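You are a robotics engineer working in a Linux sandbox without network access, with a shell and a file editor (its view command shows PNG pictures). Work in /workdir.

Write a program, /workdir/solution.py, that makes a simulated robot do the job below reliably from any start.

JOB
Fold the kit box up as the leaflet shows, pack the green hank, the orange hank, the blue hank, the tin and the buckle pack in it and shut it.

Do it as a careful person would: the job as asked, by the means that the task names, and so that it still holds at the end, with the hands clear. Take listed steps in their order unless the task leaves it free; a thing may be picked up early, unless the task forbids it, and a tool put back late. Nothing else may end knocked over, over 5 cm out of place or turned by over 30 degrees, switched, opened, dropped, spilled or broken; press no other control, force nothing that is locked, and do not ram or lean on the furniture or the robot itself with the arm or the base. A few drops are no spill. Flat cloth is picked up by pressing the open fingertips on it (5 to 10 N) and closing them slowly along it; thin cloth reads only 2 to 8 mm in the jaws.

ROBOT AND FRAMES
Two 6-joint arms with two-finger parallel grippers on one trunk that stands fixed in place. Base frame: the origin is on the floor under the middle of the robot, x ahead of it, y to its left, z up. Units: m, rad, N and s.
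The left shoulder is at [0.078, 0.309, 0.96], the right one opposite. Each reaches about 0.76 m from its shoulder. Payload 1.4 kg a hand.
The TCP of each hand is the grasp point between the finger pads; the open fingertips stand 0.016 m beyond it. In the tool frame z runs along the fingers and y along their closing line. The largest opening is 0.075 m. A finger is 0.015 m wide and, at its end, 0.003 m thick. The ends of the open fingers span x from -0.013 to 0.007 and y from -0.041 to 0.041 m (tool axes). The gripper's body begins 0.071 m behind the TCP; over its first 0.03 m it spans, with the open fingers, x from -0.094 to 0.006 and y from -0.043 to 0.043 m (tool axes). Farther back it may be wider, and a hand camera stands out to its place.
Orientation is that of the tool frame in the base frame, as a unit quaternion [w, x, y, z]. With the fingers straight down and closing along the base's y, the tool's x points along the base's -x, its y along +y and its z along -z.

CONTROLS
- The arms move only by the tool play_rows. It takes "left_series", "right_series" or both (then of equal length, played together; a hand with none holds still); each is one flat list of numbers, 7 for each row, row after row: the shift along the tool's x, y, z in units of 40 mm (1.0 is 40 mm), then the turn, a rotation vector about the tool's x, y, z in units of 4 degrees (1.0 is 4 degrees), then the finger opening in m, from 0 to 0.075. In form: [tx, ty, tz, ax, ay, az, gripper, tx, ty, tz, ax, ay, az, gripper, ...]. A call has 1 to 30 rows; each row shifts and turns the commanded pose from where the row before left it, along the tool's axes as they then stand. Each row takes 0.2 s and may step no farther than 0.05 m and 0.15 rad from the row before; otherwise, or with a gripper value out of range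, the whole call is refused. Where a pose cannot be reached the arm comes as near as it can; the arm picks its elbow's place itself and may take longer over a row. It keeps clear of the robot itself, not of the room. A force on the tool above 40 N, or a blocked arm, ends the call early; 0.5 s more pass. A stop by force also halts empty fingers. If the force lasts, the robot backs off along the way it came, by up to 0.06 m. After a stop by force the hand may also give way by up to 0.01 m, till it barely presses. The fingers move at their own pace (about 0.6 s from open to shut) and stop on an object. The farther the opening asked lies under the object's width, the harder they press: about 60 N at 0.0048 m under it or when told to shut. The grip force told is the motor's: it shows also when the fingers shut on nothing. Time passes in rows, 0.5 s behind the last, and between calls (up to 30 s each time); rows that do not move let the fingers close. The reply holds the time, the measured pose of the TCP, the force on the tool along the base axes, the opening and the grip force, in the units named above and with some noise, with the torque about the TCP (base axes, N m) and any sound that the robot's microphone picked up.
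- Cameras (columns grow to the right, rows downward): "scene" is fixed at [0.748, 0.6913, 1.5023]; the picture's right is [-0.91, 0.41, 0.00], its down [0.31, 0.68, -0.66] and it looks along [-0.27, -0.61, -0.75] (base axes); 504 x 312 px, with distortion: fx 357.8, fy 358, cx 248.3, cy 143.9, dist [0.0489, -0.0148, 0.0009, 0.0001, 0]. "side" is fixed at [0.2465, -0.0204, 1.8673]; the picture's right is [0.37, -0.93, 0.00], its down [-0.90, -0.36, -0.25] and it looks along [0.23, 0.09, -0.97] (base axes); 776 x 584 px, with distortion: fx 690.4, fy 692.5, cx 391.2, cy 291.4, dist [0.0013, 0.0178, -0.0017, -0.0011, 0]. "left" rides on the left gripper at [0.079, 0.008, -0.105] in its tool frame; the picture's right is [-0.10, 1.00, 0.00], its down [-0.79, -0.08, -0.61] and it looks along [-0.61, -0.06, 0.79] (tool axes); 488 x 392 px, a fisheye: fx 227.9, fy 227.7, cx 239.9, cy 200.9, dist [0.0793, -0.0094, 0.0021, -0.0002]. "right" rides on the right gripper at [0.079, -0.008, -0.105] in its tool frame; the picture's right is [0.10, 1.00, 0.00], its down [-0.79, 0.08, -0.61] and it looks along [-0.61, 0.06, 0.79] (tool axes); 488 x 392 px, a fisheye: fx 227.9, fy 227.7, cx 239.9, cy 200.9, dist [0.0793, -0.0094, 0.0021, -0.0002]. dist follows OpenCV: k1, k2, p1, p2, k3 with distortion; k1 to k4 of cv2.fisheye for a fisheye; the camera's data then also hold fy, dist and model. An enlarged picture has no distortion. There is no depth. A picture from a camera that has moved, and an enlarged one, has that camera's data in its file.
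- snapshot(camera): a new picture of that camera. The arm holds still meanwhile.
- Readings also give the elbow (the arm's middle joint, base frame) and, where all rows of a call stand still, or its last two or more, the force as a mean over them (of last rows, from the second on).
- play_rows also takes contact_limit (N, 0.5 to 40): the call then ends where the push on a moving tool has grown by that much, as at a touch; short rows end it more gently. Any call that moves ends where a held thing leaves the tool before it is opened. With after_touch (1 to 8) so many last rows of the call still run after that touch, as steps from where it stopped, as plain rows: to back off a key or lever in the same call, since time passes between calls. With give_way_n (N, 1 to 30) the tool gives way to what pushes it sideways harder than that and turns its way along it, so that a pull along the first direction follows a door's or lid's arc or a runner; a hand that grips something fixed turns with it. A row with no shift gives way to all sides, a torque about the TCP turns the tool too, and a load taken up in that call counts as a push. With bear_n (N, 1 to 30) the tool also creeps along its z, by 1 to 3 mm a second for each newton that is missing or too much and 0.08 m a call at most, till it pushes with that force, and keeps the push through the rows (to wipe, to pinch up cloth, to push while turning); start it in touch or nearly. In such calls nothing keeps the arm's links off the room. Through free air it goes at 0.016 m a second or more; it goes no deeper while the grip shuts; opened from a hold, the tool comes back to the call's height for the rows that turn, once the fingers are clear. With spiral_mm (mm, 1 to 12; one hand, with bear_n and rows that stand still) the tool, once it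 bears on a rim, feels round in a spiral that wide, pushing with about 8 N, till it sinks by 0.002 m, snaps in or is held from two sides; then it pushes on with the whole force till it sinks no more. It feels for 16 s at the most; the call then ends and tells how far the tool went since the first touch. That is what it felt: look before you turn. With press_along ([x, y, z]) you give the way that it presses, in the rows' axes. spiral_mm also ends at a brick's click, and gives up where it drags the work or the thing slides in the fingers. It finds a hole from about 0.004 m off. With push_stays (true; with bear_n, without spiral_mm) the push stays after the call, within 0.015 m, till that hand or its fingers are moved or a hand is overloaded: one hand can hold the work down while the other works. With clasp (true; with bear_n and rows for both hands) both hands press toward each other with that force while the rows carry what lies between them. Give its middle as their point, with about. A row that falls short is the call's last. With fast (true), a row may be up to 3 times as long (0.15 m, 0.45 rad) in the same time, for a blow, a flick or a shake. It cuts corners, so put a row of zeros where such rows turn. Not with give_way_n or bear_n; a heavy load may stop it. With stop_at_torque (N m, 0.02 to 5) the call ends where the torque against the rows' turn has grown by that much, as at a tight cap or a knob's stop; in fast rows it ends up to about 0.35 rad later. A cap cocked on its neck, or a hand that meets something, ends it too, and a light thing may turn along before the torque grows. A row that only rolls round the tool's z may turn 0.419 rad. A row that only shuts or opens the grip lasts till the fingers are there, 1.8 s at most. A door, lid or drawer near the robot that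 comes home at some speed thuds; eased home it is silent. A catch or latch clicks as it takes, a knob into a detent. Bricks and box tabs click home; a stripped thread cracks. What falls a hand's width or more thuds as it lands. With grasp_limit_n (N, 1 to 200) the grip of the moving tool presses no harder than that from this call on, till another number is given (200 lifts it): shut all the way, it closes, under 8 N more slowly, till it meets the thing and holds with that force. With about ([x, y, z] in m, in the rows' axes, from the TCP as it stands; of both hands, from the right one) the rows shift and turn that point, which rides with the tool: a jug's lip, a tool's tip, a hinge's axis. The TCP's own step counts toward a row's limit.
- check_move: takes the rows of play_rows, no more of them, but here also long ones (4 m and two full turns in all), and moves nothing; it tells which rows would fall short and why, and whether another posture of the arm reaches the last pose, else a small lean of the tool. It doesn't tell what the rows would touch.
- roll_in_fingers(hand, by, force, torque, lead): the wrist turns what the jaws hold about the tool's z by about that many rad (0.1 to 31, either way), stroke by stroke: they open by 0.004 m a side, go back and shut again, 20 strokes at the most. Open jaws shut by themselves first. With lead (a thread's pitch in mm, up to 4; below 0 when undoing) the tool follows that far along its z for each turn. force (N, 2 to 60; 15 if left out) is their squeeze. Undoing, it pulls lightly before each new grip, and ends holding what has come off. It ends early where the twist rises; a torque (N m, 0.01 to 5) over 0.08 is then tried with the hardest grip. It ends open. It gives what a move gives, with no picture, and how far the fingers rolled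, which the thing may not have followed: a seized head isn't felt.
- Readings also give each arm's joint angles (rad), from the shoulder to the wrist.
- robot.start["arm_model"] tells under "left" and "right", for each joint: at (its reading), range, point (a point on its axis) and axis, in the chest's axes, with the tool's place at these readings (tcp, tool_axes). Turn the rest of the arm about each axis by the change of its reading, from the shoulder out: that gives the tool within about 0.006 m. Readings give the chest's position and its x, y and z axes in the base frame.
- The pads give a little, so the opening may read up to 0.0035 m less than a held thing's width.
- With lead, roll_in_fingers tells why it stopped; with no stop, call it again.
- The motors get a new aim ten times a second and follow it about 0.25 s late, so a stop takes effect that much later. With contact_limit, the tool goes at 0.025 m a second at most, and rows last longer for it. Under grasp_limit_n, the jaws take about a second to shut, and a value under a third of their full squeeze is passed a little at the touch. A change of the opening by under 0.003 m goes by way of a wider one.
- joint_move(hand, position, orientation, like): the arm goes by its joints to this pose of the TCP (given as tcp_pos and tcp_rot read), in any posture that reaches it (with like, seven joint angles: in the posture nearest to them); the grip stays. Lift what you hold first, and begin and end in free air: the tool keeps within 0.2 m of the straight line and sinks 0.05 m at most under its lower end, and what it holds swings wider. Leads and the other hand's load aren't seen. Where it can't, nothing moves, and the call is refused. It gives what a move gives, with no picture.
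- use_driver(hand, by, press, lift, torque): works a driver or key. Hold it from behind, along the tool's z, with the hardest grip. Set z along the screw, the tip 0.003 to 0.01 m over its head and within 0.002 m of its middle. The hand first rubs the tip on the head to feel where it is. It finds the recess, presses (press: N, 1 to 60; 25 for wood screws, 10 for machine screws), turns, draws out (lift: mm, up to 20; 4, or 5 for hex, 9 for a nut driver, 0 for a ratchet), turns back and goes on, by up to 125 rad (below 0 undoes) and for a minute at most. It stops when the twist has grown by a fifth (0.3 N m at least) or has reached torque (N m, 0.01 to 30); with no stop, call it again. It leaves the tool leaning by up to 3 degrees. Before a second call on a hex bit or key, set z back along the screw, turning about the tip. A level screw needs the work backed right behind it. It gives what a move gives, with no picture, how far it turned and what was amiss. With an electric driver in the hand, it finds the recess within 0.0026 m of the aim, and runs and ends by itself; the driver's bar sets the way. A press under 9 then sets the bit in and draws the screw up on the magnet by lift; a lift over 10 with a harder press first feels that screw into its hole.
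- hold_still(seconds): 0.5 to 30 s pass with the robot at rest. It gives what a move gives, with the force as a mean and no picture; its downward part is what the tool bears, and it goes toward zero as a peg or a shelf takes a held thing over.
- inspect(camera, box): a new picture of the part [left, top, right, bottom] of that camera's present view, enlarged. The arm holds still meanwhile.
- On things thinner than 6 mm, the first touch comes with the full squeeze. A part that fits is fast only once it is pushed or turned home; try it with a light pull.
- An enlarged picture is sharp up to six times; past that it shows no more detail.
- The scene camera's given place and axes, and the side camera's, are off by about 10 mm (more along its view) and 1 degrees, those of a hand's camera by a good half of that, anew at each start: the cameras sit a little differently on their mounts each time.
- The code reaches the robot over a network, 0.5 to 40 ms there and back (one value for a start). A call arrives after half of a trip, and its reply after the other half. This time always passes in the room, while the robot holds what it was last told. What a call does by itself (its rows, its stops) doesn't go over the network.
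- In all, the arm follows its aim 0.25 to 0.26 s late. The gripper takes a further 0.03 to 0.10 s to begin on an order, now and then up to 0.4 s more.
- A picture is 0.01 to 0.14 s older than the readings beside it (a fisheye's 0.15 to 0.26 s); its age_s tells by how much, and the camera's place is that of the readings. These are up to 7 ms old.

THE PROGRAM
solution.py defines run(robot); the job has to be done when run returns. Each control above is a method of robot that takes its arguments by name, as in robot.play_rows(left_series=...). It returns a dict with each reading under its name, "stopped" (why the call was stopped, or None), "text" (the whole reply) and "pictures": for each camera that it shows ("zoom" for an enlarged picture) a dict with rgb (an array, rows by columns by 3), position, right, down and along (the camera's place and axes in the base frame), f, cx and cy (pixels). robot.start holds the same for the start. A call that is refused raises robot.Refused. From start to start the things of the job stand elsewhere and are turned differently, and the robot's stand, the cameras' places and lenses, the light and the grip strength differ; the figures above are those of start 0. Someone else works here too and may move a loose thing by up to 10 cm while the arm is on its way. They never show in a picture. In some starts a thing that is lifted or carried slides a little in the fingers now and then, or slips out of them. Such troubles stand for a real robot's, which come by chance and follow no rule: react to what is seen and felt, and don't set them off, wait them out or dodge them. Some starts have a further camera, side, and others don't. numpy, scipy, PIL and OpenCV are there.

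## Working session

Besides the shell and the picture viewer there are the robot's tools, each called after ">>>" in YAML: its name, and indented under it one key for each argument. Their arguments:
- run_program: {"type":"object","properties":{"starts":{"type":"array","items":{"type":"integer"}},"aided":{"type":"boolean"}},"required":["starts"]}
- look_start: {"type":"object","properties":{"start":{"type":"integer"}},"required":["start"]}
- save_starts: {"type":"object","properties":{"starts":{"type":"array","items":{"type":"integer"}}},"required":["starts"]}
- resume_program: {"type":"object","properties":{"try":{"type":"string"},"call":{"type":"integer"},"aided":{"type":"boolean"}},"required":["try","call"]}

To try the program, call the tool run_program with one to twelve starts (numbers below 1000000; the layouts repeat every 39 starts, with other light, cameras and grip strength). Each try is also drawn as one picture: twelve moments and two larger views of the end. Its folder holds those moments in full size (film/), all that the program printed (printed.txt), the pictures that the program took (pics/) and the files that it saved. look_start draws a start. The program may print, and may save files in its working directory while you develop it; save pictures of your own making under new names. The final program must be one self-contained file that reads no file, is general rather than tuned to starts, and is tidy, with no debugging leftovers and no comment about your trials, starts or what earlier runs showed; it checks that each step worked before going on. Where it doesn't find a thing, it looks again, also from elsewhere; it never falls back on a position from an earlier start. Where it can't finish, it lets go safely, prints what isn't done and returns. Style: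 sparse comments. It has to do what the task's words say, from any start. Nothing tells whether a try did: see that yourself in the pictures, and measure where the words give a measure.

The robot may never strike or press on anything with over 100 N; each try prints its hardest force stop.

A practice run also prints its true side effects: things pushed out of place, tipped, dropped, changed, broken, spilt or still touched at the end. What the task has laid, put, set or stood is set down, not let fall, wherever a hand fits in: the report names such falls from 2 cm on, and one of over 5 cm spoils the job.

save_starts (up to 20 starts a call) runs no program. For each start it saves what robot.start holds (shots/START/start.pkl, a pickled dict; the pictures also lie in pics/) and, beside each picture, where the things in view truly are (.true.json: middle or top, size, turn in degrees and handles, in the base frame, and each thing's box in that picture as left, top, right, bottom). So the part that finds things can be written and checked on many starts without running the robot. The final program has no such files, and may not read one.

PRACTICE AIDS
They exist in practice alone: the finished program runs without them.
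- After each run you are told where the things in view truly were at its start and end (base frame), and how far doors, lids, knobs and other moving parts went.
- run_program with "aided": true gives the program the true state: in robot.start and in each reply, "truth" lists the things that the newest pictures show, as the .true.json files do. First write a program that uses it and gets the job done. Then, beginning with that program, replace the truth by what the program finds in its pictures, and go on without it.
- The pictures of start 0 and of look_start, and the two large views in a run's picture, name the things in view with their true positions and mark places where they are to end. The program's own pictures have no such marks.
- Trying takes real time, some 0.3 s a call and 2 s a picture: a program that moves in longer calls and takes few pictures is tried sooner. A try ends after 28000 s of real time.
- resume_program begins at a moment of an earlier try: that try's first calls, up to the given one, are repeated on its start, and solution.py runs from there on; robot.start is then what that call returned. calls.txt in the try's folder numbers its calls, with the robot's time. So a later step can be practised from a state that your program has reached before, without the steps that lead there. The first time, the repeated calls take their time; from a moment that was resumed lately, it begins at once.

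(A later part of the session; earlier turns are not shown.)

View /workdir/pics/leaf0.png

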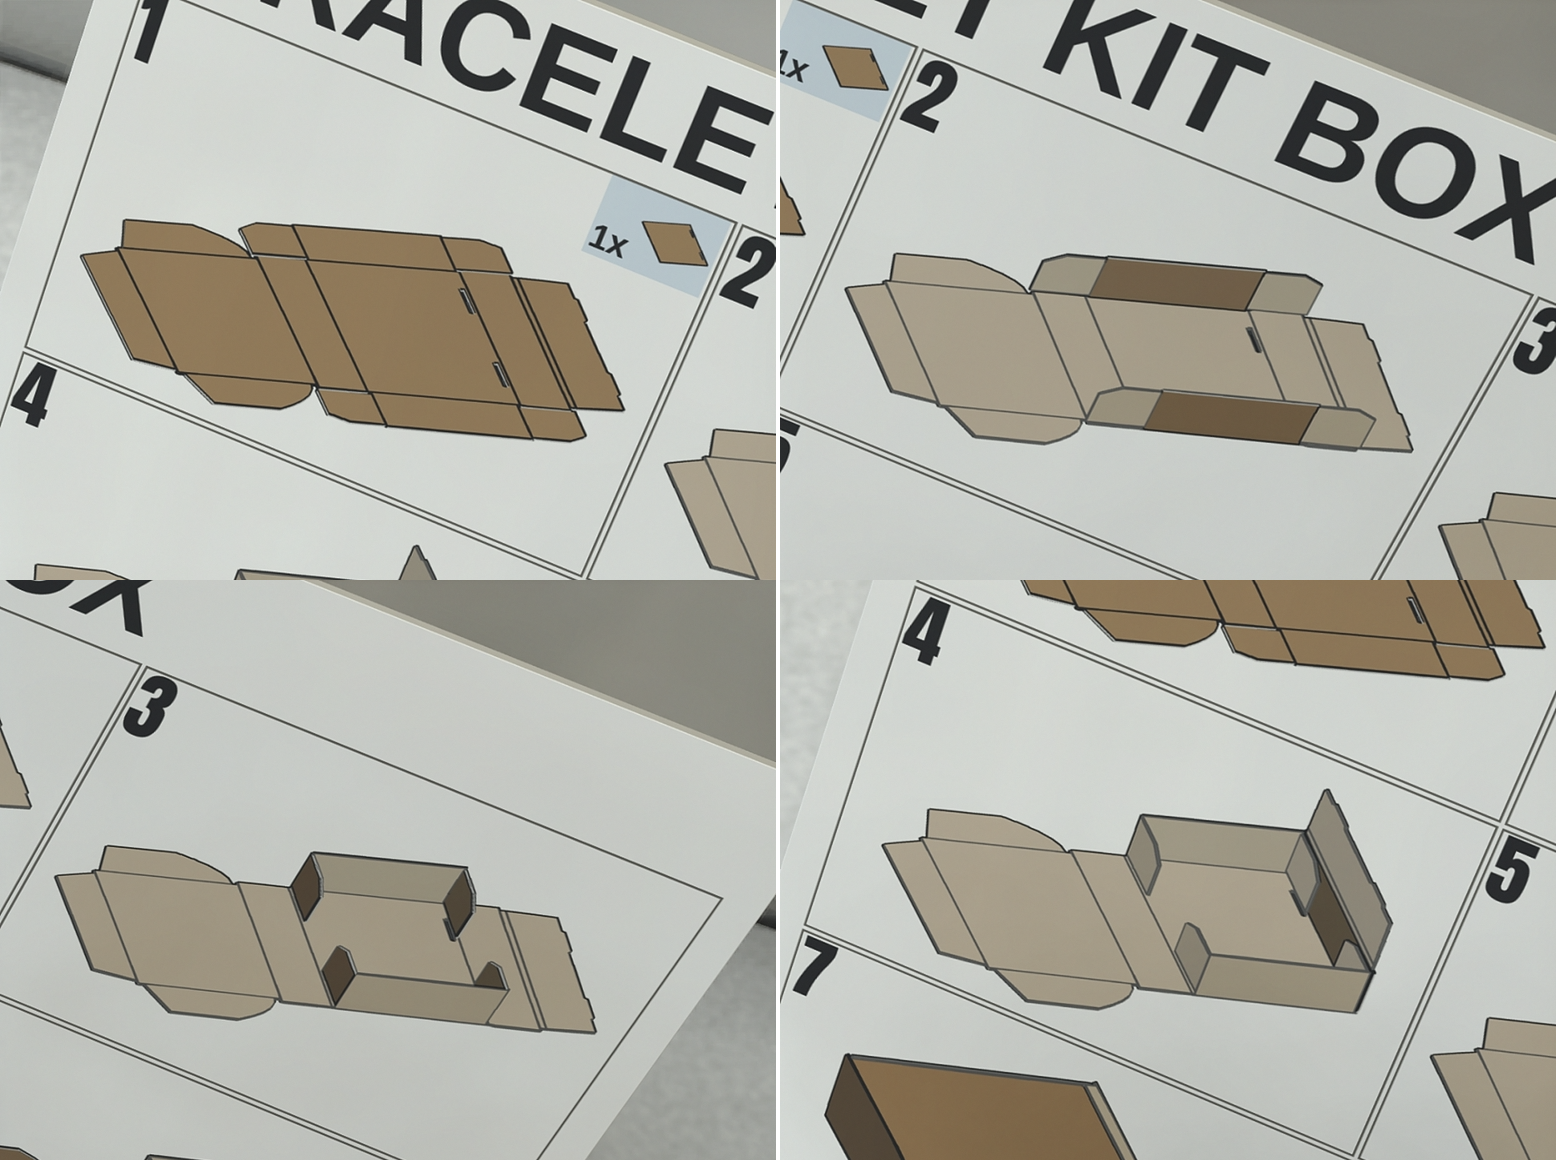

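View /workdir/pics/leaf1.png

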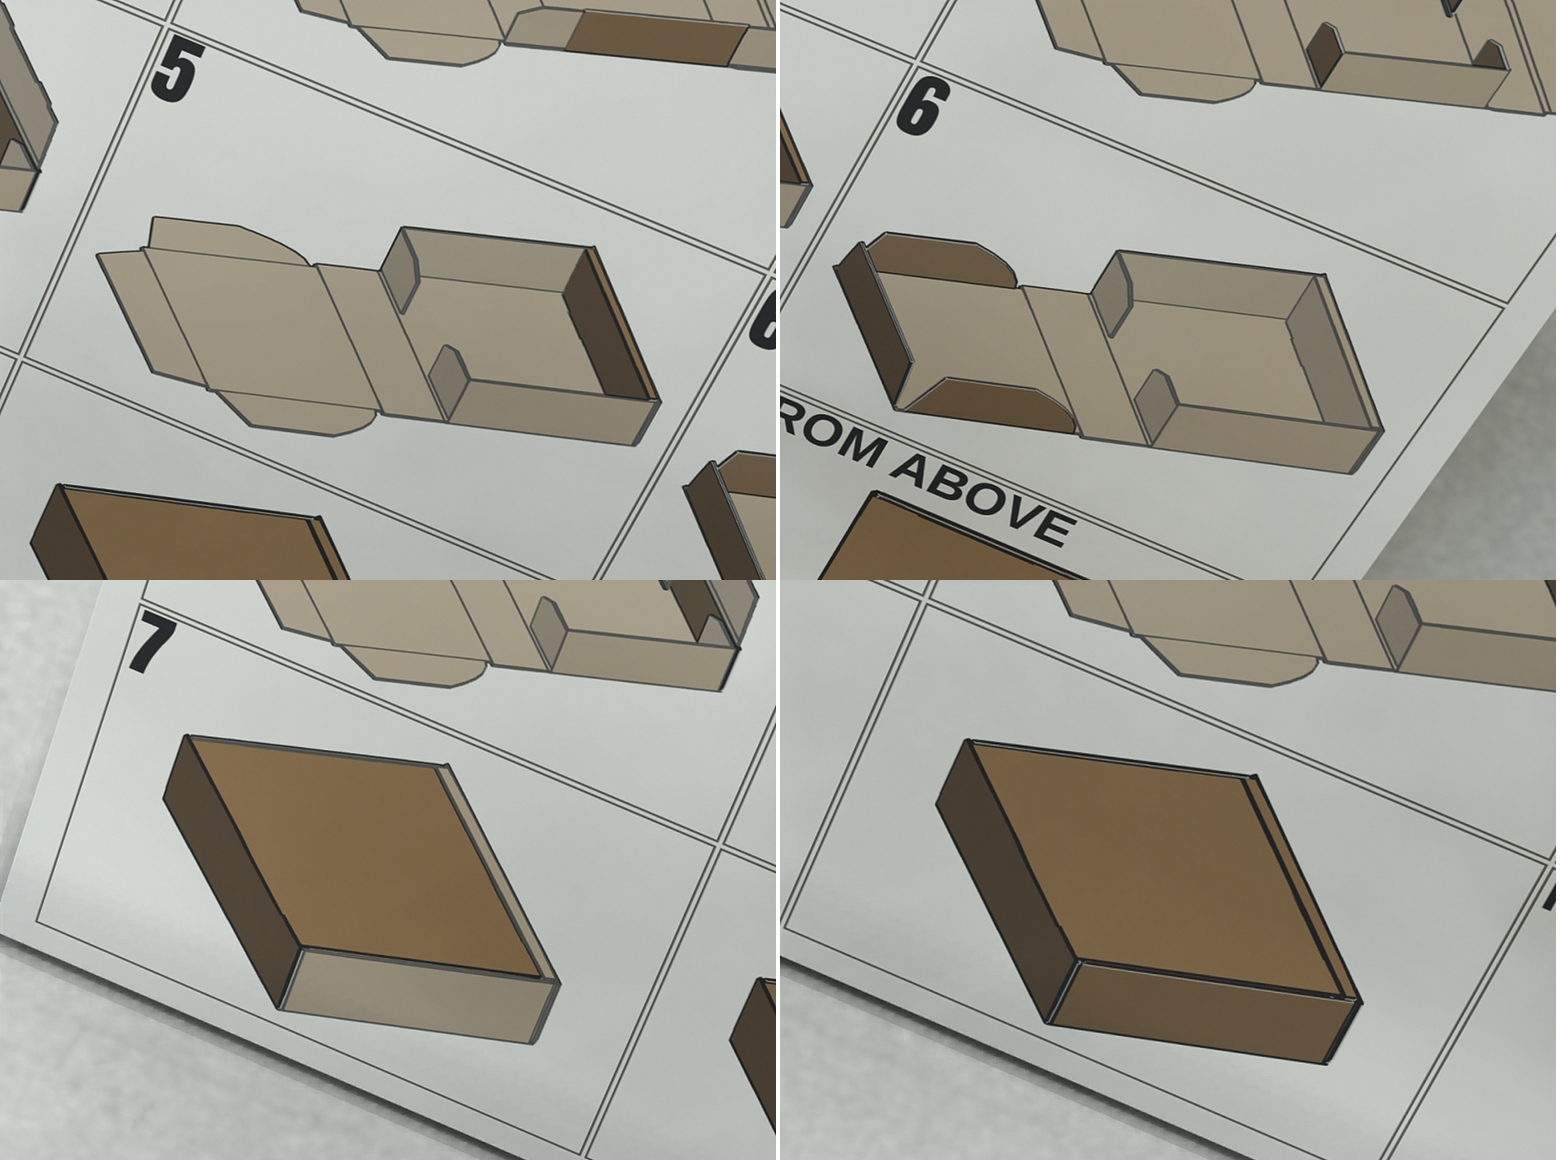

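```bash
cd /workdir; cat > /tmp/a.py <<'EOF'
import pickle, json, glob, numpy as np
for s in range(39):
    st=pickle.load(open(f'shots/{s}/start.pkl','rb'))
    T={}
    for f in glob.glob(f'shots/{s}/pics/*.true.json'):
        for t in json.load(open(f))['things']: T[t['name']]=t
    b=T['kit box']
    def g(n):
        return '%s(%.2f,%.2f,%4d)'%(n[:2],*T[n]['centre'][:2],T[n]['yaw']) if n in T else n[:2]+'(none)'
    print(s,b['centre'],b['size'],b['yaw'],' '.join(g(n) for n in['green hank','orange hank','blue hank','tin','buckle pack']), 'side' in st['pictures'], np.round(st['chest position'],3))
EOF
python3 /tmp/a.py
python3 - <<'EOF'
import pickle, json, glob, numpy as np
from PIL import Image
for k in range(2):
    W=Image.new('RGB',(504*4,312*5),'white')
    for j in range(20):
        s=k*20+j
        if s>38: break
        st=pickle.load(open(f'/workdir/shots/{s}/start.pkl','rb'))
        im=Image.fromarray(st['pictures']['scene']['rgb']); 
        W.paste(im.resize((504,312)),((j%4)*504,(j//4)*312))
    W.save(f'/workdir/pics/scenes{k}.png')
names={}
for s in range(39):
    st=pickle.load(open(f'/workdir/shots/{s}/start.pkl','rb'))
    print(s,{k:(v['rgb'].shape[:2],round(v['f']),np.round(v['position'],2).tolist()) for k,v in st['pictures'].items() if k in('scene','side')}, st['pictures']['left']['rgb'].shape[:2], st['pictures']['left']['f'], st['left_tcp_pos'], st['right_tcp_pos'])
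    for f in glob.glob(f'/workdir/shots/{s}/pics/*.true.json'):
        for t in json.load(open(f))['things']: names.setdefault(t['name'],set()).add(s)
print({k:len(v) for k,v in names.items()})
EOF
```

```text
0 [0.477, -0.028, 0.741] [0.203, 0.163, 0.003] 5.0 gr(0.46,-0.31, 135) or(0.44,-0.42, 129) bl(0.59,0.38, 136) ti(0.57,-0.37, -84) bu(0.36,0.40,-157) True [-0.    0.    0.96]
1 [0.514, 0.044, 0.741] [0.203, 0.163, 0.003] 19.0 gr(0.58,-0.30, -21) or(0.43,-0.27,  51) bl(0.35,0.37,-178) ti(0.64,-0.23, -93) bu(0.56,0.41,-170) True [-0.    0.    0.96]
2 [0.495, -0.026, 0.741] [0.203, 0.163, 0.003] -14.0 gr(0.43,-0.33,  19) or(0.52,-0.46, -41) bl(0.38,0.38, -94) ti(0.42,-0.49,  75) bu(0.45,0.37, 130) True [-0.    0.    0.96]
3 [0.449, -0.044, 0.741] [0.203, 0.163, 0.003] 2.0 gr(0.39,-0.37, -62) or(0.49,-0.46, 155) bl(0.47,0.36,-125) ti(0.60,-0.36,  77) bu(0.63,0.28,  -3) True [-0.    0.    0.96]
4 [0.457, 0.024, 0.741] [0.203, 0.163, 0.003] 27.0 gr(0.48,-0.23,-146) or(0.43,-0.34, -73) bl(0.59,0.44,  99) ti(0.52,-0.39, -58) bu(0.69,0.39, 149) True [0.   0.   0.96]
5 [0.456, -0.006, 0.741] [0.203, 0.163, 0.003] 32.0 gr(0.45,-0.26, 174) or(0.68,-0.22,-101) bl(0.50,0.49,  86) ti(0.56,-0.31, -31) bu(0.39,0.40, 126) True [-0.   -0.    0.96]
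6 [0.299, 0.002, 0.741] [0.203, 0.163, 0.003] 163.0 gr(0.33,-0.42,  -4) or(0.52,-0.23, 163) bl(0.32,0.38,  47) ti(0.34,-0.36,-163) bu(0.43,0.28,  98) True [ 0.   -0.    0.96]
7 [0.377, 0.021, 0.741] [0.203, 0.163, 0.003] 31.0 gr(0.28,-0.21, 153) or(0.37,-0.31, 142) bl(0.32,0.49, -99) ti(0.50,-0.32,-153) bu(0.55,0.38,  81) True [ 0.   -0.    0.96]
8 [0.455, -0.059, 0.741] [0.203, 0.163, 0.003] 10.0 gr(0.45,-0.34, 113) or(0.35,-0.33,-106) bl(0.46,0.35, 146) ti(0.58,-0.29, -71) bu(0.34,0.42, 157) True [-0.   -0.    0.96]
9 [0.47, -0.099, 0.741] [0.203, 0.163, 0.003] -16.0 gr(0.54,-0.42,  61) or(0.39,-0.46,   7) bl(0.44,0.32,  86) ti(0.63,-0.30, -49) bu(0.38,0.23,  14) True [-0.   -0.    0.96]
10 [0.41, -0.068, 0.741] [0.203, 0.163, 0.003] 4.0 gr(0.61,-0.25, 169) or(0.39,-0.45, 175) bl(0.47,0.39,  14) ti(0.35,-0.39, 160) bu(0.29,0.38, -29) True [0.   0.   0.96]
11 [0.423, 0.011, 0.741] [0.203, 0.163, 0.003] -23.0 gr(0.30,-0.31,  92) or(0.38,-0.27,-150) bl(0.35,0.39,  11) ti(0.53,-0.32, 110) bu(0.63,0.42,  51) True [ 0.   -0.    0.96]
12 [0.45, -0.138, 0.741] [0.203, 0.163, 0.003] 12.0 gr(0.35,-0.41,-113) or(0.64,-0.36, -97) bl(0.53,0.33,  59) ti(0.43,-0.44, 148) bu(0.60,0.23,-122) True [-0.   -0.    0.96]
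13 [0.393, 0.072, 0.741] [0.203, 0.163, 0.003] -176.0 gr(0.34,-0.45, -86) or(0.49,-0.32,  73) bl(0.44,0.30,-164) ti(0.46,-0.43,  58) bu(0.48,0.38,  26) True [0.   0.   0.96]
14 [0.416, 0.004, 0.741] [0.203, 0.163, 0.003] 27.0 gr(0.34,-0.29,  24) or(0.51,-0.33, 138) bl(0.45,0.42,  62) ti(0.32,-0.41,-175) bu(0.57,0.41, -43) True [ 0.   -0.    0.96]
15 [0.386, -0.069, 0.741] [0.203, 0.163, 0.003] -8.0 gr(0.38,-0.35,-147) or(0.31,-0.48, 143) bl(0.31,0.31,  72) ti(0.55,-0.29,-154) bu(0.47,0.36,   1) True [-0.   -0.    0.96]
16 [0.4, -0.119, 0.741] [0.203, 0.163, 0.003] 26.0 gr(0.55,-0.42, -46) or(0.35,-0.42,-165) bl(0.46,0.30,-166) ti(0.45,-0.40, -69) bu(0.49,0.21, -47) True [ 0.   -0.    0.96]
17 [0.358, -0.15, 0.741] [0.203, 0.163, 0.003] 8.0 gr(0.25,-0.47,-125) or(0.48,-0.39,-123) bl(0.31,0.29, 178) ti(0.40,-0.42,  11) bu(0.26,0.40,  30) True [-0.   -0.    0.96]
18 [0.473, -0.064, 0.741] [0.203, 0.163, 0.003] -26.0 gr(0.66,-0.34,-140) or(0.52,-0.34,  86) bl(0.38,0.31, 166) ti(0.46,-0.33, -96) bu(0.53,0.38, 147) True [ 0.   -0.    0.96]
19 [0.396, -0.032, 0.741] [0.203, 0.163, 0.003] -20.0 gr(0.26,-0.31, -61) or(0.39,-0.33, -59) bl(0.39,0.38, 176) ti(0.50,-0.37,  22) bu(0.30,0.31, -38) True [-0.    0.    0.96]
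20 [0.45, 0.006, 0.741] [0.203, 0.163, 0.003] 27.0 gr(0.39,-0.25, 111) or(0.41,-0.37, 125) bl(0.47,0.44,  51) ti(0.52,-0.33, -40) bu(0.62,0.40,  -2) True [-0.   -0.    0.96]
21 [0.457, -0.035, 0.741] [0.203, 0.163, 0.003] -8.0 gr(0.39,-0.31,  38) or(0.29,-0.32,  91) bl(0.33,0.34,-161) ti(0.43,-0.45,-134) bu(0.64,0.28, 135) True [0.   0.   0.96]
22 [0.399, -0.056, 0.741] [0.203, 0.163, 0.003] 18.0 gr(0.30,-0.33, 141) or(0.55,-0.32,  26) bl(0.43,0.34,  78) ti(0.45,-0.37, 132) bu(0.54,0.25, 128) True [-0.    0.    0.96]
23 [0.397, -0.071, 0.741] [0.203, 0.163, 0.003] -26.0 gr(0.33,-0.43, 127) or(0.57,-0.28,   9) bl(0.26,0.25,  22) ti(0.40,-0.35, 166) bu(0.36,0.41, 114) True [0.   0.   0.96]
24 [0.303, -0.057, 0.741] [0.203, 0.163, 0.003] -21.0 gr(0.26,-0.40,  -1) or(0.35,-0.34,  85) bl(0.27,0.33,-105) ti(0.43,-0.46, -76) bu(0.53,0.32,  40) True [-0.   -0.    0.96]
25 [0.495, -0.087, 0.741] [0.203, 0.163, 0.003] 22.0 gr(0.61,-0.35,-115) or(0.39,-0.34, -80) bl(0.49,0.34, 159) ti(0.51,-0.37,  98) bu(0.63,0.28,  81) True [-0.   -0.    0.96]
26 [0.31, 0.036, 0.741] [0.203, 0.163, 0.003] 9.0 gr(0.34,-0.29, -68) or(0.34,-0.39, 166) bl(0.20,0.42,  52) ti(0.51,-0.22,-161) bu(0.34,0.44,-165) True [ 0.   -0.    0.96]
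27 [0.458, 0.003, 0.741] [0.203, 0.163, 0.003] 13.0 gr(0.35,-0.28, -86) or(0.53,-0.33,  61) bl(0.38,0.40, -10) ti(0.64,-0.27,  69) bu(0.52,0.36,  37) True [-0.   -0.    0.96]
28 [0.461, -0.102, 0.741] [0.203, 0.163, 0.003] 17.0 gr(0.40,-0.51, 172) or(0.57,-0.40,  75) bl(0.50,0.35,-170) ti(0.37,-0.40,  52) bu(0.54,0.25, -48) True [ 0.   -0.    0.96]
29 [0.449, 0.023, 0.741] [0.203, 0.163, 0.003] 6.0 gr(0.42,-0.26, -37) or(0.42,-0.39, -12) bl(0.68,0.36,  -7) ti(0.51,-0.34,  92) bu(0.44,0.48, 131) True [-0.    0.    0.96]
30 [0.362, -0.04, 0.741] [0.203, 0.163, 0.003] -28.0 gr(0.27,-0.40, -77) or(0.34,-0.33, -72) bl(0.28,0.29, 102) ti(0.59,-0.26, -19) bu(0.43,0.34, -18) True [-0.    0.    0.96]
31 [0.352, -0.062, 0.741] [0.203, 0.163, 0.003] -13.0 gr(0.41,-0.42,-146) or(0.27,-0.39,  87) bl(0.29,0.34,-120) ti(0.37,-0.31, -27) bu(0.59,0.27,  92) True [-0.    0.    0.96]
32 [0.503, 0.058, 0.741] [0.203, 0.163, 0.003] -178.0 gr(0.45,-0.37,-122) or(0.55,-0.49, 168) bl(0.37,0.25, -97) ti(0.59,-0.41,  74) bu(0.64,0.32,  69) True [0.   0.   0.96]
33 [0.486, -0.071, 0.741] [0.203, 0.163, 0.003] -19.0 gr(0.56,-0.31,  46) or(0.48,-0.42,  59) bl(0.68,0.38,  72) ti(0.69,-0.28,-105) bu(0.49,0.39, -76) True [ 0.   -0.    0.96]
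34 [0.402, -0.013, 0.741] [0.203, 0.163, 0.003] 18.0 gr(0.41,-0.35,  84) or(0.46,-0.34,  89) bl(0.37,0.39,-153) ti(0.67,-0.33,  50) bu(0.46,0.33,  93) True [ 0.   -0.    0.96]
35 [0.361, 0.077, 0.741] [0.203, 0.163, 0.003] -14.0 gr(0.26,-0.27,  75) or(0.40,-0.29, -85) bl(0.28,0.45, 140) ti(0.47,-0.21, -13) bu(0.37,0.48, -42) True [0.   0.   0.96]
36 [0.485, 0.112, 0.741] [0.203, 0.163, 0.003] 144.0 gr(0.31,-0.37, 164) or(0.33,-0.28, -55) bl(0.35,0.33,-174) ti(0.51,-0.32,   2) bu(0.50,0.42, -85) True [ 0.   -0.    0.96]
37 [0.303, 0.04, 0.741] [0.203, 0.163, 0.003] -12.0 gr(0.46,-0.26, -77) or(0.22,-0.25,-154) bl(0.34,0.49,  89) ti(0.35,-0.30, -19) bu(0.50,0.39, -66) True [ 0.   -0.    0.96]
38 [0.445, -0.008, 0.741] [0.203, 0.163, 0.003] -4.0 gr(0.45,-0.33,-172) or(0.68,-0.33,  61) bl(0.40,0.44,  55) ti(0.58,-0.30, -73) bu(0.69,0.31,  32) True [-0.    0.    0.96]
0 {'scene': ((312, 504), 358, [0.75, 0.69, 1.5]), 'side': ((584, 776), 690, [0.25, -0.02, 1.87])} (392, 488) 227.9 [0.2794, 0.4426, 0.9492] [0.2778, -0.1845, 1.0172]
1 {'scene': ((312, 504), 420, [0.29, 0.67, 1.59]), 'side': ((584, 776), 780, [0.68, 0.49, 2.08])} (392, 488) 227.9 [0.2967, 0.1535, 0.984] [0.3133, -0.112, 0.9903]
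2 {'scene': ((312, 504), 386, [0.73, 0.46, 1.71]), 'side': ((584, 776), 780, [0.05, 0.1, 2.19])} (392, 488) 227.9 [0.3194, 0.0936, 0.9522] [0.3461, -0.1899, 0.9516]
3 {'scene': ((312, 504), 443, [0.82, 0.96, 1.65]), 'side': ((584, 776), 780, [-0.13, 1.2, 1.88])} (392, 488) 227.9 [0.2858, 0.4274, 0.9506] [0.3244, -0.2252, 0.981]
4 {'scene': ((312, 504), 318, [0.82, 0.62, 1.56]), 'side': ((584, 776), 504, [0.3, -0.11, 1.82])} (392, 488) 227.9 [0.2657, 0.4631, 0.9865] [0.3496, -0.1826, 0.9516]
5 {'scene': ((312, 504), 348, [0.37, 0.78, 1.53]), 'side': ((584, 776), 636, [0.31, 0.06, 1.82])} (392, 488) 227.9 [0.3022, 0.1419, 1.0108] [0.3571, -0.16, 0.9515]
6 {'scene': ((312, 504), 405, [0.08, 0.73, 1.45]), 'side': ((584, 776), 650, [0.55, -0.18, 1.82])} (392, 488) 227.9 [0.2666, 0.0536, 1.0068] [0.2809, -0.1798, 0.9971]
7 {'scene': ((312, 504), 374, [0.75, 0.77, 1.4]), 'side': ((584, 776), 675, [0.1, 0.09, 1.79])} (392, 488) 227.9 [0.3538, 0.1792, 0.9532] [0.3589, -0.166, 0.9523]
8 {'scene': ((312, 504), 405, [0.82, 0.52, 1.59]), 'side': ((584, 776), 623, [0.04, 0.17, 1.77])} (392, 488) 227.9 [0.2659, 0.0722, 0.9976] [0.3297, -0.2175, 0.9511]
9 {'scene': ((312, 504), 303, [0.78, 0.38, 1.67]), 'side': ((584, 776), 780, [-0.07, -0.14, 2.11])} (392, 488) 227.9 [0.2667, 0.0644, 1.0014] [0.3574, -0.2335, 0.9514]
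10 {'scene': ((312, 504), 443, [-0.39, 0.98, 2.06]), 'side': ((584, 776), 464, [0.22, -0.13, 1.83])} (392, 488) 227.9 [0.3577, 0.4784, 0.9506] [0.3114, -0.2421, 0.9514]
11 {'scene': ((312, 504), 317, [0.71, 0.69, 1.53]), 'side': ((584, 776), 581, [0.14, 0.18, 1.8])} (392, 488) 227.9 [0.3049, 0.1404, 0.9839] [0.3174, -0.1076, 0.9525]
12 {'scene': ((312, 504), 352, [0.58, 0.69, 1.5]), 'side': ((584, 776), 780, [0.03, 1.6, 2.28])} (392, 488) 227.9 [0.2984, 0.4068, 0.9506] [0.3378, -0.2491, 0.9511]
13 {'scene': ((312, 504), 443, [-0.41, 0.69, 1.54]), 'side': ((584, 776), 535, [0.53, -0.37, 1.77])} (392, 488) 227.9 [0.2631, 0.0679, 0.9851] [0.3408, -0.1986, 0.9524]
14 {'scene': ((312, 504), 331, [0.81, 0.6, 1.53]), 'side': ((584, 776), 650, [0.17, 0.14, 1.8])} (392, 488) 227.9 [0.2707, 0.452, 1.0134] [0.3597, -0.1619, 0.9518]
15 {'scene': ((312, 504), 443, [-0.21, 0.42, 1.48]), 'side': ((584, 776), 780, [0.0, -0.19, 2.15])} (392, 488) 227.9 [0.3248, 0.0703, 0.9528] [0.3216, -0.228, 1.0163]
16 {'scene': ((312, 504), 379, [0.75, 0.6, 1.46]), 'side': ((584, 776), 703, [0.19, 0.03, 1.79])} (392, 488) 227.9 [0.3011, 0.3964, 0.9488] [0.2791, -0.2778, 0.9955]
17 {'scene': ((312, 504), 298, [-0.11, 0.34, 1.7]), 'side': ((584, 776), 529, [0.12, -0.37, 1.81])} (392, 488) 227.9 [0.3048, 0.3833, 0.9486] [0.2852, -0.2725, 0.985]
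18 {'scene': ((312, 504), 315, [0.71, 0.66, 1.46]), 'side': ((584, 776), 622, [0.33, -0.03, 1.8])} (392, 488) 227.9 [0.3215, 0.0963, 0.9525] [0.3335, -0.2111, 0.9737]
19 {'scene': ((312, 504), 334, [0.74, -0.37, 1.64]), 'side': ((584, 776), 666, [0.12, 0.06, 1.79])} (392, 488) 227.9 [0.3215, 0.0829, 0.9526] [0.2852, -0.18, 1.0252]
20 {'scene': ((312, 504), 367, [0.86, 0.71, 1.42]), 'side': ((584, 776), 739, [0.21, -0.27, 2.12])} (392, 488) 227.9 [0.2991, 0.1522, 0.9964] [0.3764, -0.2077, 0.9523]
21 {'scene': ((312, 504), 422, [0.54, 0.8, 1.44]), 'side': ((584, 776), 679, [0.77, -0.06, 1.85])} (392, 488) 227.9 [0.3148, 0.1088, 0.9526] [0.3436, -0.1936, 0.9514]
22 {'scene': ((312, 504), 357, [0.83, -0.29, 1.64]), 'side': ((584, 776), 709, [0.24, 0.05, 1.79])} (392, 488) 227.9 [0.2888, 0.4257, 1.0079] [0.2892, -0.1657, 1.0096]
23 {'scene': ((312, 504), 443, [0.14, 1.05, 1.68]), 'side': ((584, 776), 628, [0.69, -0.1, 1.82])} (392, 488) 227.9 [0.2673, 0.0537, 0.9531] [0.2907, -0.1643, 1.0175]
24 {'scene': ((312, 504), 350, [0.52, 0.61, 1.54]), 'side': ((584, 776), 503, [0.18, -0.25, 1.81])} (392, 488) 227.9 [0.2676, 0.0482, 0.9768] [0.2922, -0.2655, 0.987]
25 {'scene': ((312, 504), 367, [0.72, 0.7, 1.35]), 'side': ((584, 776), 780, [0.04, -0.23, 2.04])} (392, 488) 227.9 [0.3225, 0.0969, 0.9524] [0.294, -0.1592, 0.9817]
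26 {'scene': ((312, 504), 357, [0.62, 0.7, 1.42]), 'side': ((584, 776), 780, [-0.11, -0.27, 2.09])} (392, 488) 227.9 [0.2573, 0.4671, 0.9883] [0.3115, -0.1201, 0.9522]
27 {'scene': ((312, 504), 410, [0.81, 0.72, 1.43]), 'side': ((584, 776), 699, [0.15, 0.19, 1.78])} (392, 488) 227.9 [0.3327, 0.5151, 0.9534] [0.3416, -0.1971, 0.9526]
28 {'scene': ((312, 504), 368, [0.81, 0.32, 1.66]), 'side': ((584, 776), 780, [0.12, -0.16, 2.14])} (392, 488) 227.9 [0.3241, 0.0765, 0.9529] [0.3598, -0.2395, 0.9514]
29 {'scene': ((312, 504), 378, [0.6, 0.79, 1.56]), 'side': ((584, 776), 669, [0.12, 0.17, 1.83])} (392, 488) 227.9 [0.2648, 0.4575, 0.9925] [0.3573, -0.1661, 0.9515]
30 {'scene': ((312, 504), 383, [-0.06, 0.51, 1.48]), 'side': ((584, 776), 614, [0.68, -0.06, 1.74])} (392, 488) 227.9 [0.3237, 0.0777, 0.9531] [0.3488, -0.1853, 0.9515]
31 {'scene': ((312, 504), 443, [-0.2, 1.17, 1.95]), 'side': ((584, 776), 780, [0.65, -0.09, 2.15])} (392, 488) 227.9 [0.327, 0.0782, 0.9529] [0.3225, -0.2279, 1.0044]
32 {'scene': ((312, 504), 439, [0.23, 0.81, 1.85]), 'side': ((584, 776), 669, [0.28, 0.16, 1.82])} (392, 488) 227.9 [0.316, 0.1026, 0.9535] [0.316, -0.2359, 0.9525]
33 {'scene': ((312, 504), 412, [0.3, 0.53, 1.67]), 'side': ((584, 776), 780, [0.02, -0.01, 2.13])} (392, 488) 227.9 [0.2799, 0.4419, 1.017] [0.278, -0.1857, 1.0161]
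34 {'scene': ((312, 504), 443, [0.81, 0.81, 1.8]), 'side': ((584, 776), 780, [0.13, -0.18, 2.11])} (392, 488) 227.9 [0.2776, 0.4421, 0.9849] [0.357, -0.2193, 0.9527]
35 {'scene': ((312, 504), 378, [0.77, 0.34, 1.65]), 'side': ((584, 776), 535, [0.14, -0.16, 1.76])} (392, 488) 227.9 [0.3253, 0.2276, 0.9523] [0.3228, -0.0834, 0.9528]
36 {'scene': ((312, 504), 443, [0.18, 1.05, 1.61]), 'side': ((584, 776), 602, [0.61, 0.08, 1.8])} (392, 488) 227.9 [0.2879, 0.1721, 0.9834] [0.2998, -0.1491, 0.9907]
37 {'scene': ((312, 504), 350, [0.66, 0.68, 1.5]), 'side': ((584, 776), 671, [0.11, -0.1, 1.77])} (392, 488) 227.9 [0.2819, 0.1776, 1.0018] [0.2635, -0.0673, 0.996]
38 {'scene': ((312, 504), 405, [0.83, 0.44, 1.68]), 'side': ((584, 776), 780, [0.02, -0.03, 2.13])} (392, 488) 227.9 [0.3106, 0.1179, 0.9837] [0.3091, -0.1297, 0.9518]
{'kit box': 39, 'green hank': 39, 'kit box inside': 39, 'orange hank': 39, 'blue hank': 39, 'tin': 39, 'buckle pack': 39, 'cord end fuser plug': 14, 'charging pad plug': 8, 'kit box left front ear': 32, 'cord end fuser cord': 7, 'kit box lid flap': 20, 'kit box left side': 33, 'kit box left lid wing': 24, 'kit box wall top': 36, 'kit box front wall': 37, 'kit box left back ear': 29, 'kit box lid': 22, 'kit box back wall': 23, 'kit box inner wall': 32, 'kit box right side': 6, 'kit box right front ear': 15, 'kit box right back ear': 5, 'kit box right lid wing': 5, 'top right parts cabinet drawer': 1, 'middle right parts cabinet drawer': 1, 'cord end fuser': 1}
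```

View /workdir/pics/scenes0.png

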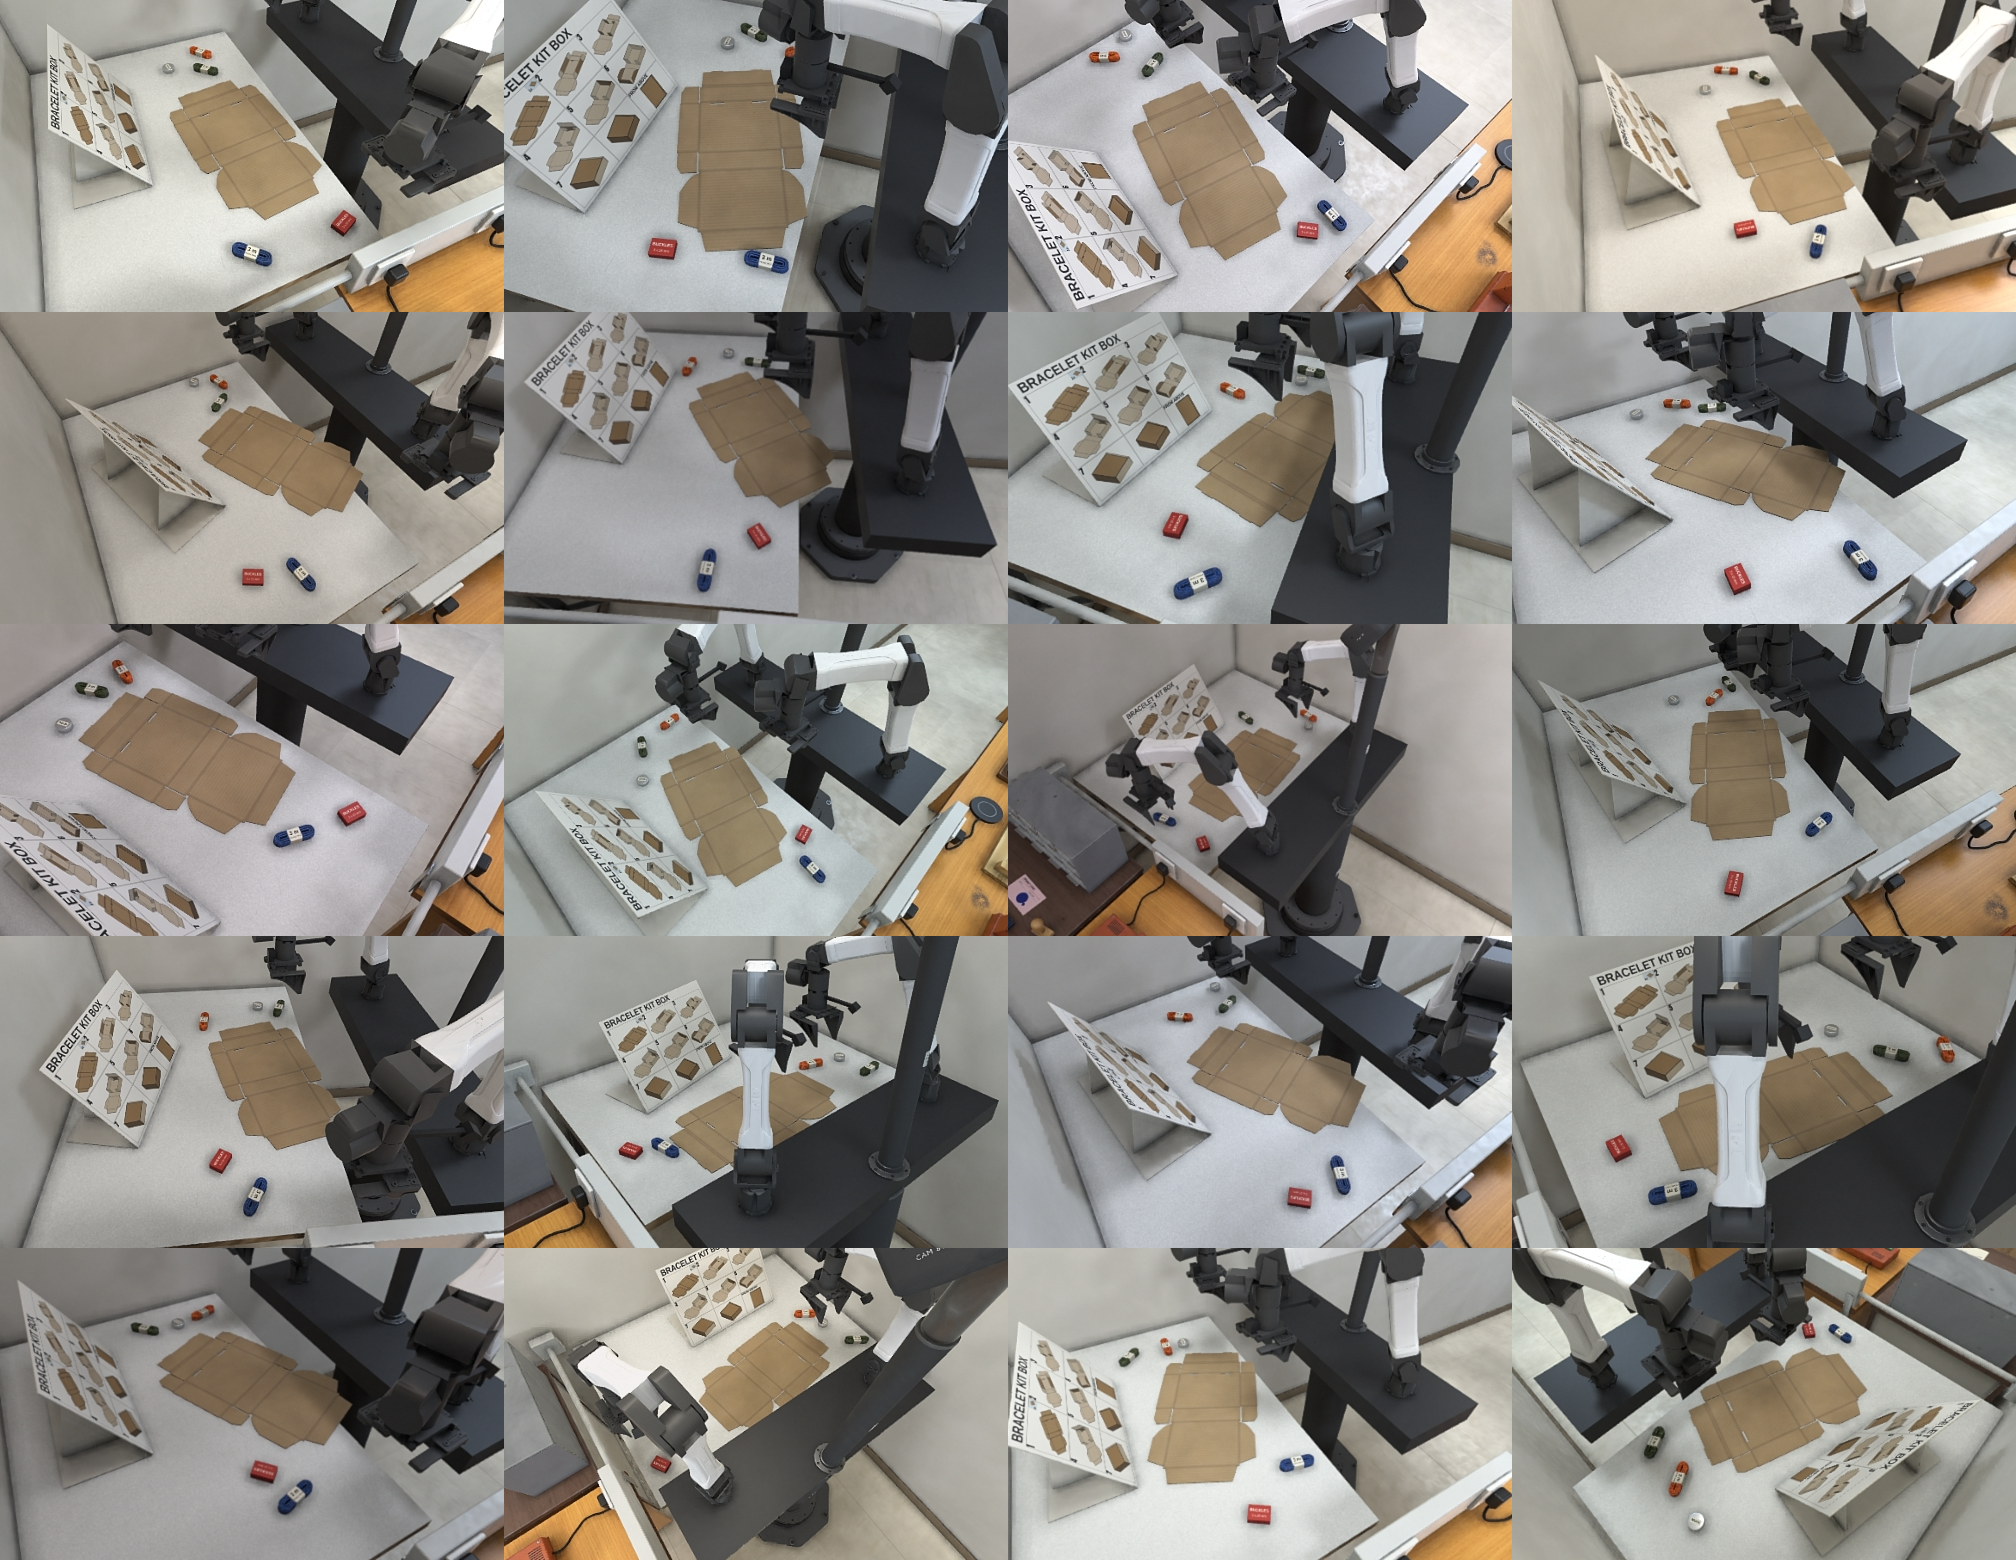

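```bash
cd /workdir; python3 - <<'EOF'
import pickle, json, glob, numpy as np
from PIL import Image, ImageDraw
for k in range(2):
    W=Image.new('RGB',(388*5,292*4),'white')
    for j in range(20):
        s=k*20+j
        if s>38: break
        st=pickle.load(open(f'/workdir/shots/{s}/start.pkl','rb'))
        im=Image.fromarray(st['pictures']['side']['rgb']).resize((388,292),Image.LANCZOS)
        ImageDraw.Draw(im).text((3,3),str(s),fill='red')
        W.paste(im,((j%5)*388,(j//5)*292))
    W.save(f'/workdir/pics/sides{k}.png')
# parts in the box frame
P={}
for s in range(39):
    T={}
    for f in glob.glob(f'shots/{s}/pics/*.true.json'):
        for t in json.load(open(f))['things']: T[t['name']]=t
    b=T['kit box']; c=np.array(b['centre']); 
    # refine yaw
    a=np.radians(b['yaw']); R=np.array([[np.cos(a),-np.sin(a),0],[np.sin(a),np.cos(a),0],[0,0,1]])
    for n,t in T.items():
        if n.startswith('kit box ') and 'pivot' in t:
            P.setdefault(n,[]).append(np.r_[R.T@(np.array(t['centre'])-c),R.T@(np.array(t['pivot'])-c),R.T@np.array(t['axis']),t['shut_open'],t['now'], R.T@(np.array(t['handles'][0])-c) if 'handles' in t else [0,0,0]])
np.set_printoptions(precision=4,suppress=True,linewidth=200)
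for n,v in P.items():
    v=np.array(v); print(n,len(v),v.mean(0)); print('   sd',v.std(0))
EOF
```

```text
kit box left front ear 32 [-0.1279 -0.1077  0.     -0.1287 -0.0782  0.     -1.0002 -0.0018  0.     90.      0.      0.     -0.1174 -0.1302  0.    ]
   sd [0.0006 0.0007 0.     0.0005 0.0008 0.     0.0025 0.0059 0.     0.     0.     0.     0.0007 0.0007 0.    ]
kit box lid flap 20 [-0.0005  0.3098  0.     -0.0004  0.2876  0.      1.0002  0.0028  0.     90.      0.      0.     -0.0005  0.3245  0.    ]
   sd [0.0014 0.0004 0.     0.0011 0.0004 0.     0.0025 0.0052 0.     0.     0.     0.     0.0014 0.0004 0.    ]
kit box left side 33 [-0.1282 -0.0001  0.     -0.1015 -0.0001  0.     -0.0018  1.0002  0.     90.      0.      0.      0.      0.      0.    ]
   sd [0.0004 0.0009 0.     0.0004 0.0007 0.     0.0061 0.0026 0.     0.     0.     0.     0.     0.     0.    ]
kit box left lid wing 24 [-0.1174  0.2147  0.     -0.0969  0.2114  0.      0.0001  1.0006  0.     90.      0.      0.     -0.1339  0.2272  0.    ]
   sd [0.001  0.0008 0.     0.0012 0.0007 0.     0.0057 0.0025 0.     0.     0.     0.     0.0012 0.001  0.    ]
kit box wall top 36 [ 0.0002 -0.1381  0.      0.0002 -0.1346  0.     -1.0003 -0.0017  0.     90.      0.      0.      0.      0.      0.    ]
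   sd [0.0007 0.0005 0.     0.0007 0.0004 0.     0.0025 0.006  0.     0.     0.     0.     0.     0.     0.    ]
kit box front wall 37 [ 0.0001 -0.1082  0.      0.0001 -0.0816  0.     -1.0004 -0.0017  0.     90.      0.      0.      0.      0.      0.    ]
   sd [0.0006 0.0004 0.     0.0005 0.0004 0.     0.0025 0.006  0.     0.     0.     0.     0.     0.     0.    ]
kit box left back ear 29 [-0.1279  0.1075  0.     -0.1287  0.0783  0.      1.0006  0.001   0.     90.      0.      0.     -0.1174  0.1302  0.    ]
   sd [0.0006 0.0008 0.     0.0006 0.0008 0.     0.0024 0.0061 0.     0.     0.     0.     0.0008 0.0007 0.    ]
kit box lid 22 [-0.0001  0.2113  0.     -0.0001  0.1346  0.      1.0002  0.001   0.     90.      0.      0.      0.      0.      0.    ]
   sd [0.001  0.0005 0.     0.0007 0.0005 0.     0.0025 0.0058 0.     0.     0.     0.     0.     0.     0.    ]
kit box back wall 23 [ 0.      0.1084  0.      0.0001  0.0816  0.      1.0004 -0.0002  0.     90.      0.      0.      0.      0.      0.    ]
   sd [0.0006 0.0004 0.     0.0005 0.0004 0.     0.0025 0.0053 0.     0.     0.     0.     0.     0.     0.    ]
kit box inner wall 32 [ 0.0001 -0.1675  0.      0.     -0.1414  0.     -1.0004 -0.0013  0.     90.      0.      0.      0.0001 -0.1857  0.    ]
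   sd [0.0008 0.0004 0.     0.0007 0.0005 0.     0.0023 0.0062 0.     0.     0.     0.     0.0009 0.0004 0.    ]
kit box right side 6 [ 0.1284 -0.      0.      0.1014 -0.      0.     -0.0007 -1.0016  0.     90.      0.      0.      0.      0.      0.    ]
   sd [0.0002 0.0005 0.     0.0004 0.0005 0.     0.0041 0.001  0.     0.     0.     0.     0.     0.     0.    ]
kit box right front ear 15 [ 0.1278 -0.1079  0.      0.1288 -0.0784  0.     -1.0009  0.0013  0.     90.      0.      0.      0.1237 -0.1304  0.    ]
   sd [0.0005 0.0007 0.     0.0004 0.0007 0.     0.0019 0.0059 0.     0.     0.     0.     0.0007 0.0005 0.    ]
kit box right back ear 5 [ 0.1281  0.1073  0.      0.1289  0.0779  0.      1.0005  0.0013  0.     90.      0.      0.      0.1238  0.1303  0.    ]
   sd [0.0004 0.0003 0.     0.0003 0.0005 0.     0.0022 0.0047 0.     0.     0.     0.     0.0007 0.0004 0.    ]
kit box right lid wing 5 [ 0.1173  0.2147  0.      0.097   0.2114  0.      0.0013 -1.0005  0.     90.      0.      0.      0.1339  0.2271  0.    ]
   sd [0.0008 0.0003 0.     0.0008 0.0006 0.     0.0047 0.0022 0.     0.     0.     0.     0.0011 0.0002 0.    ]
```

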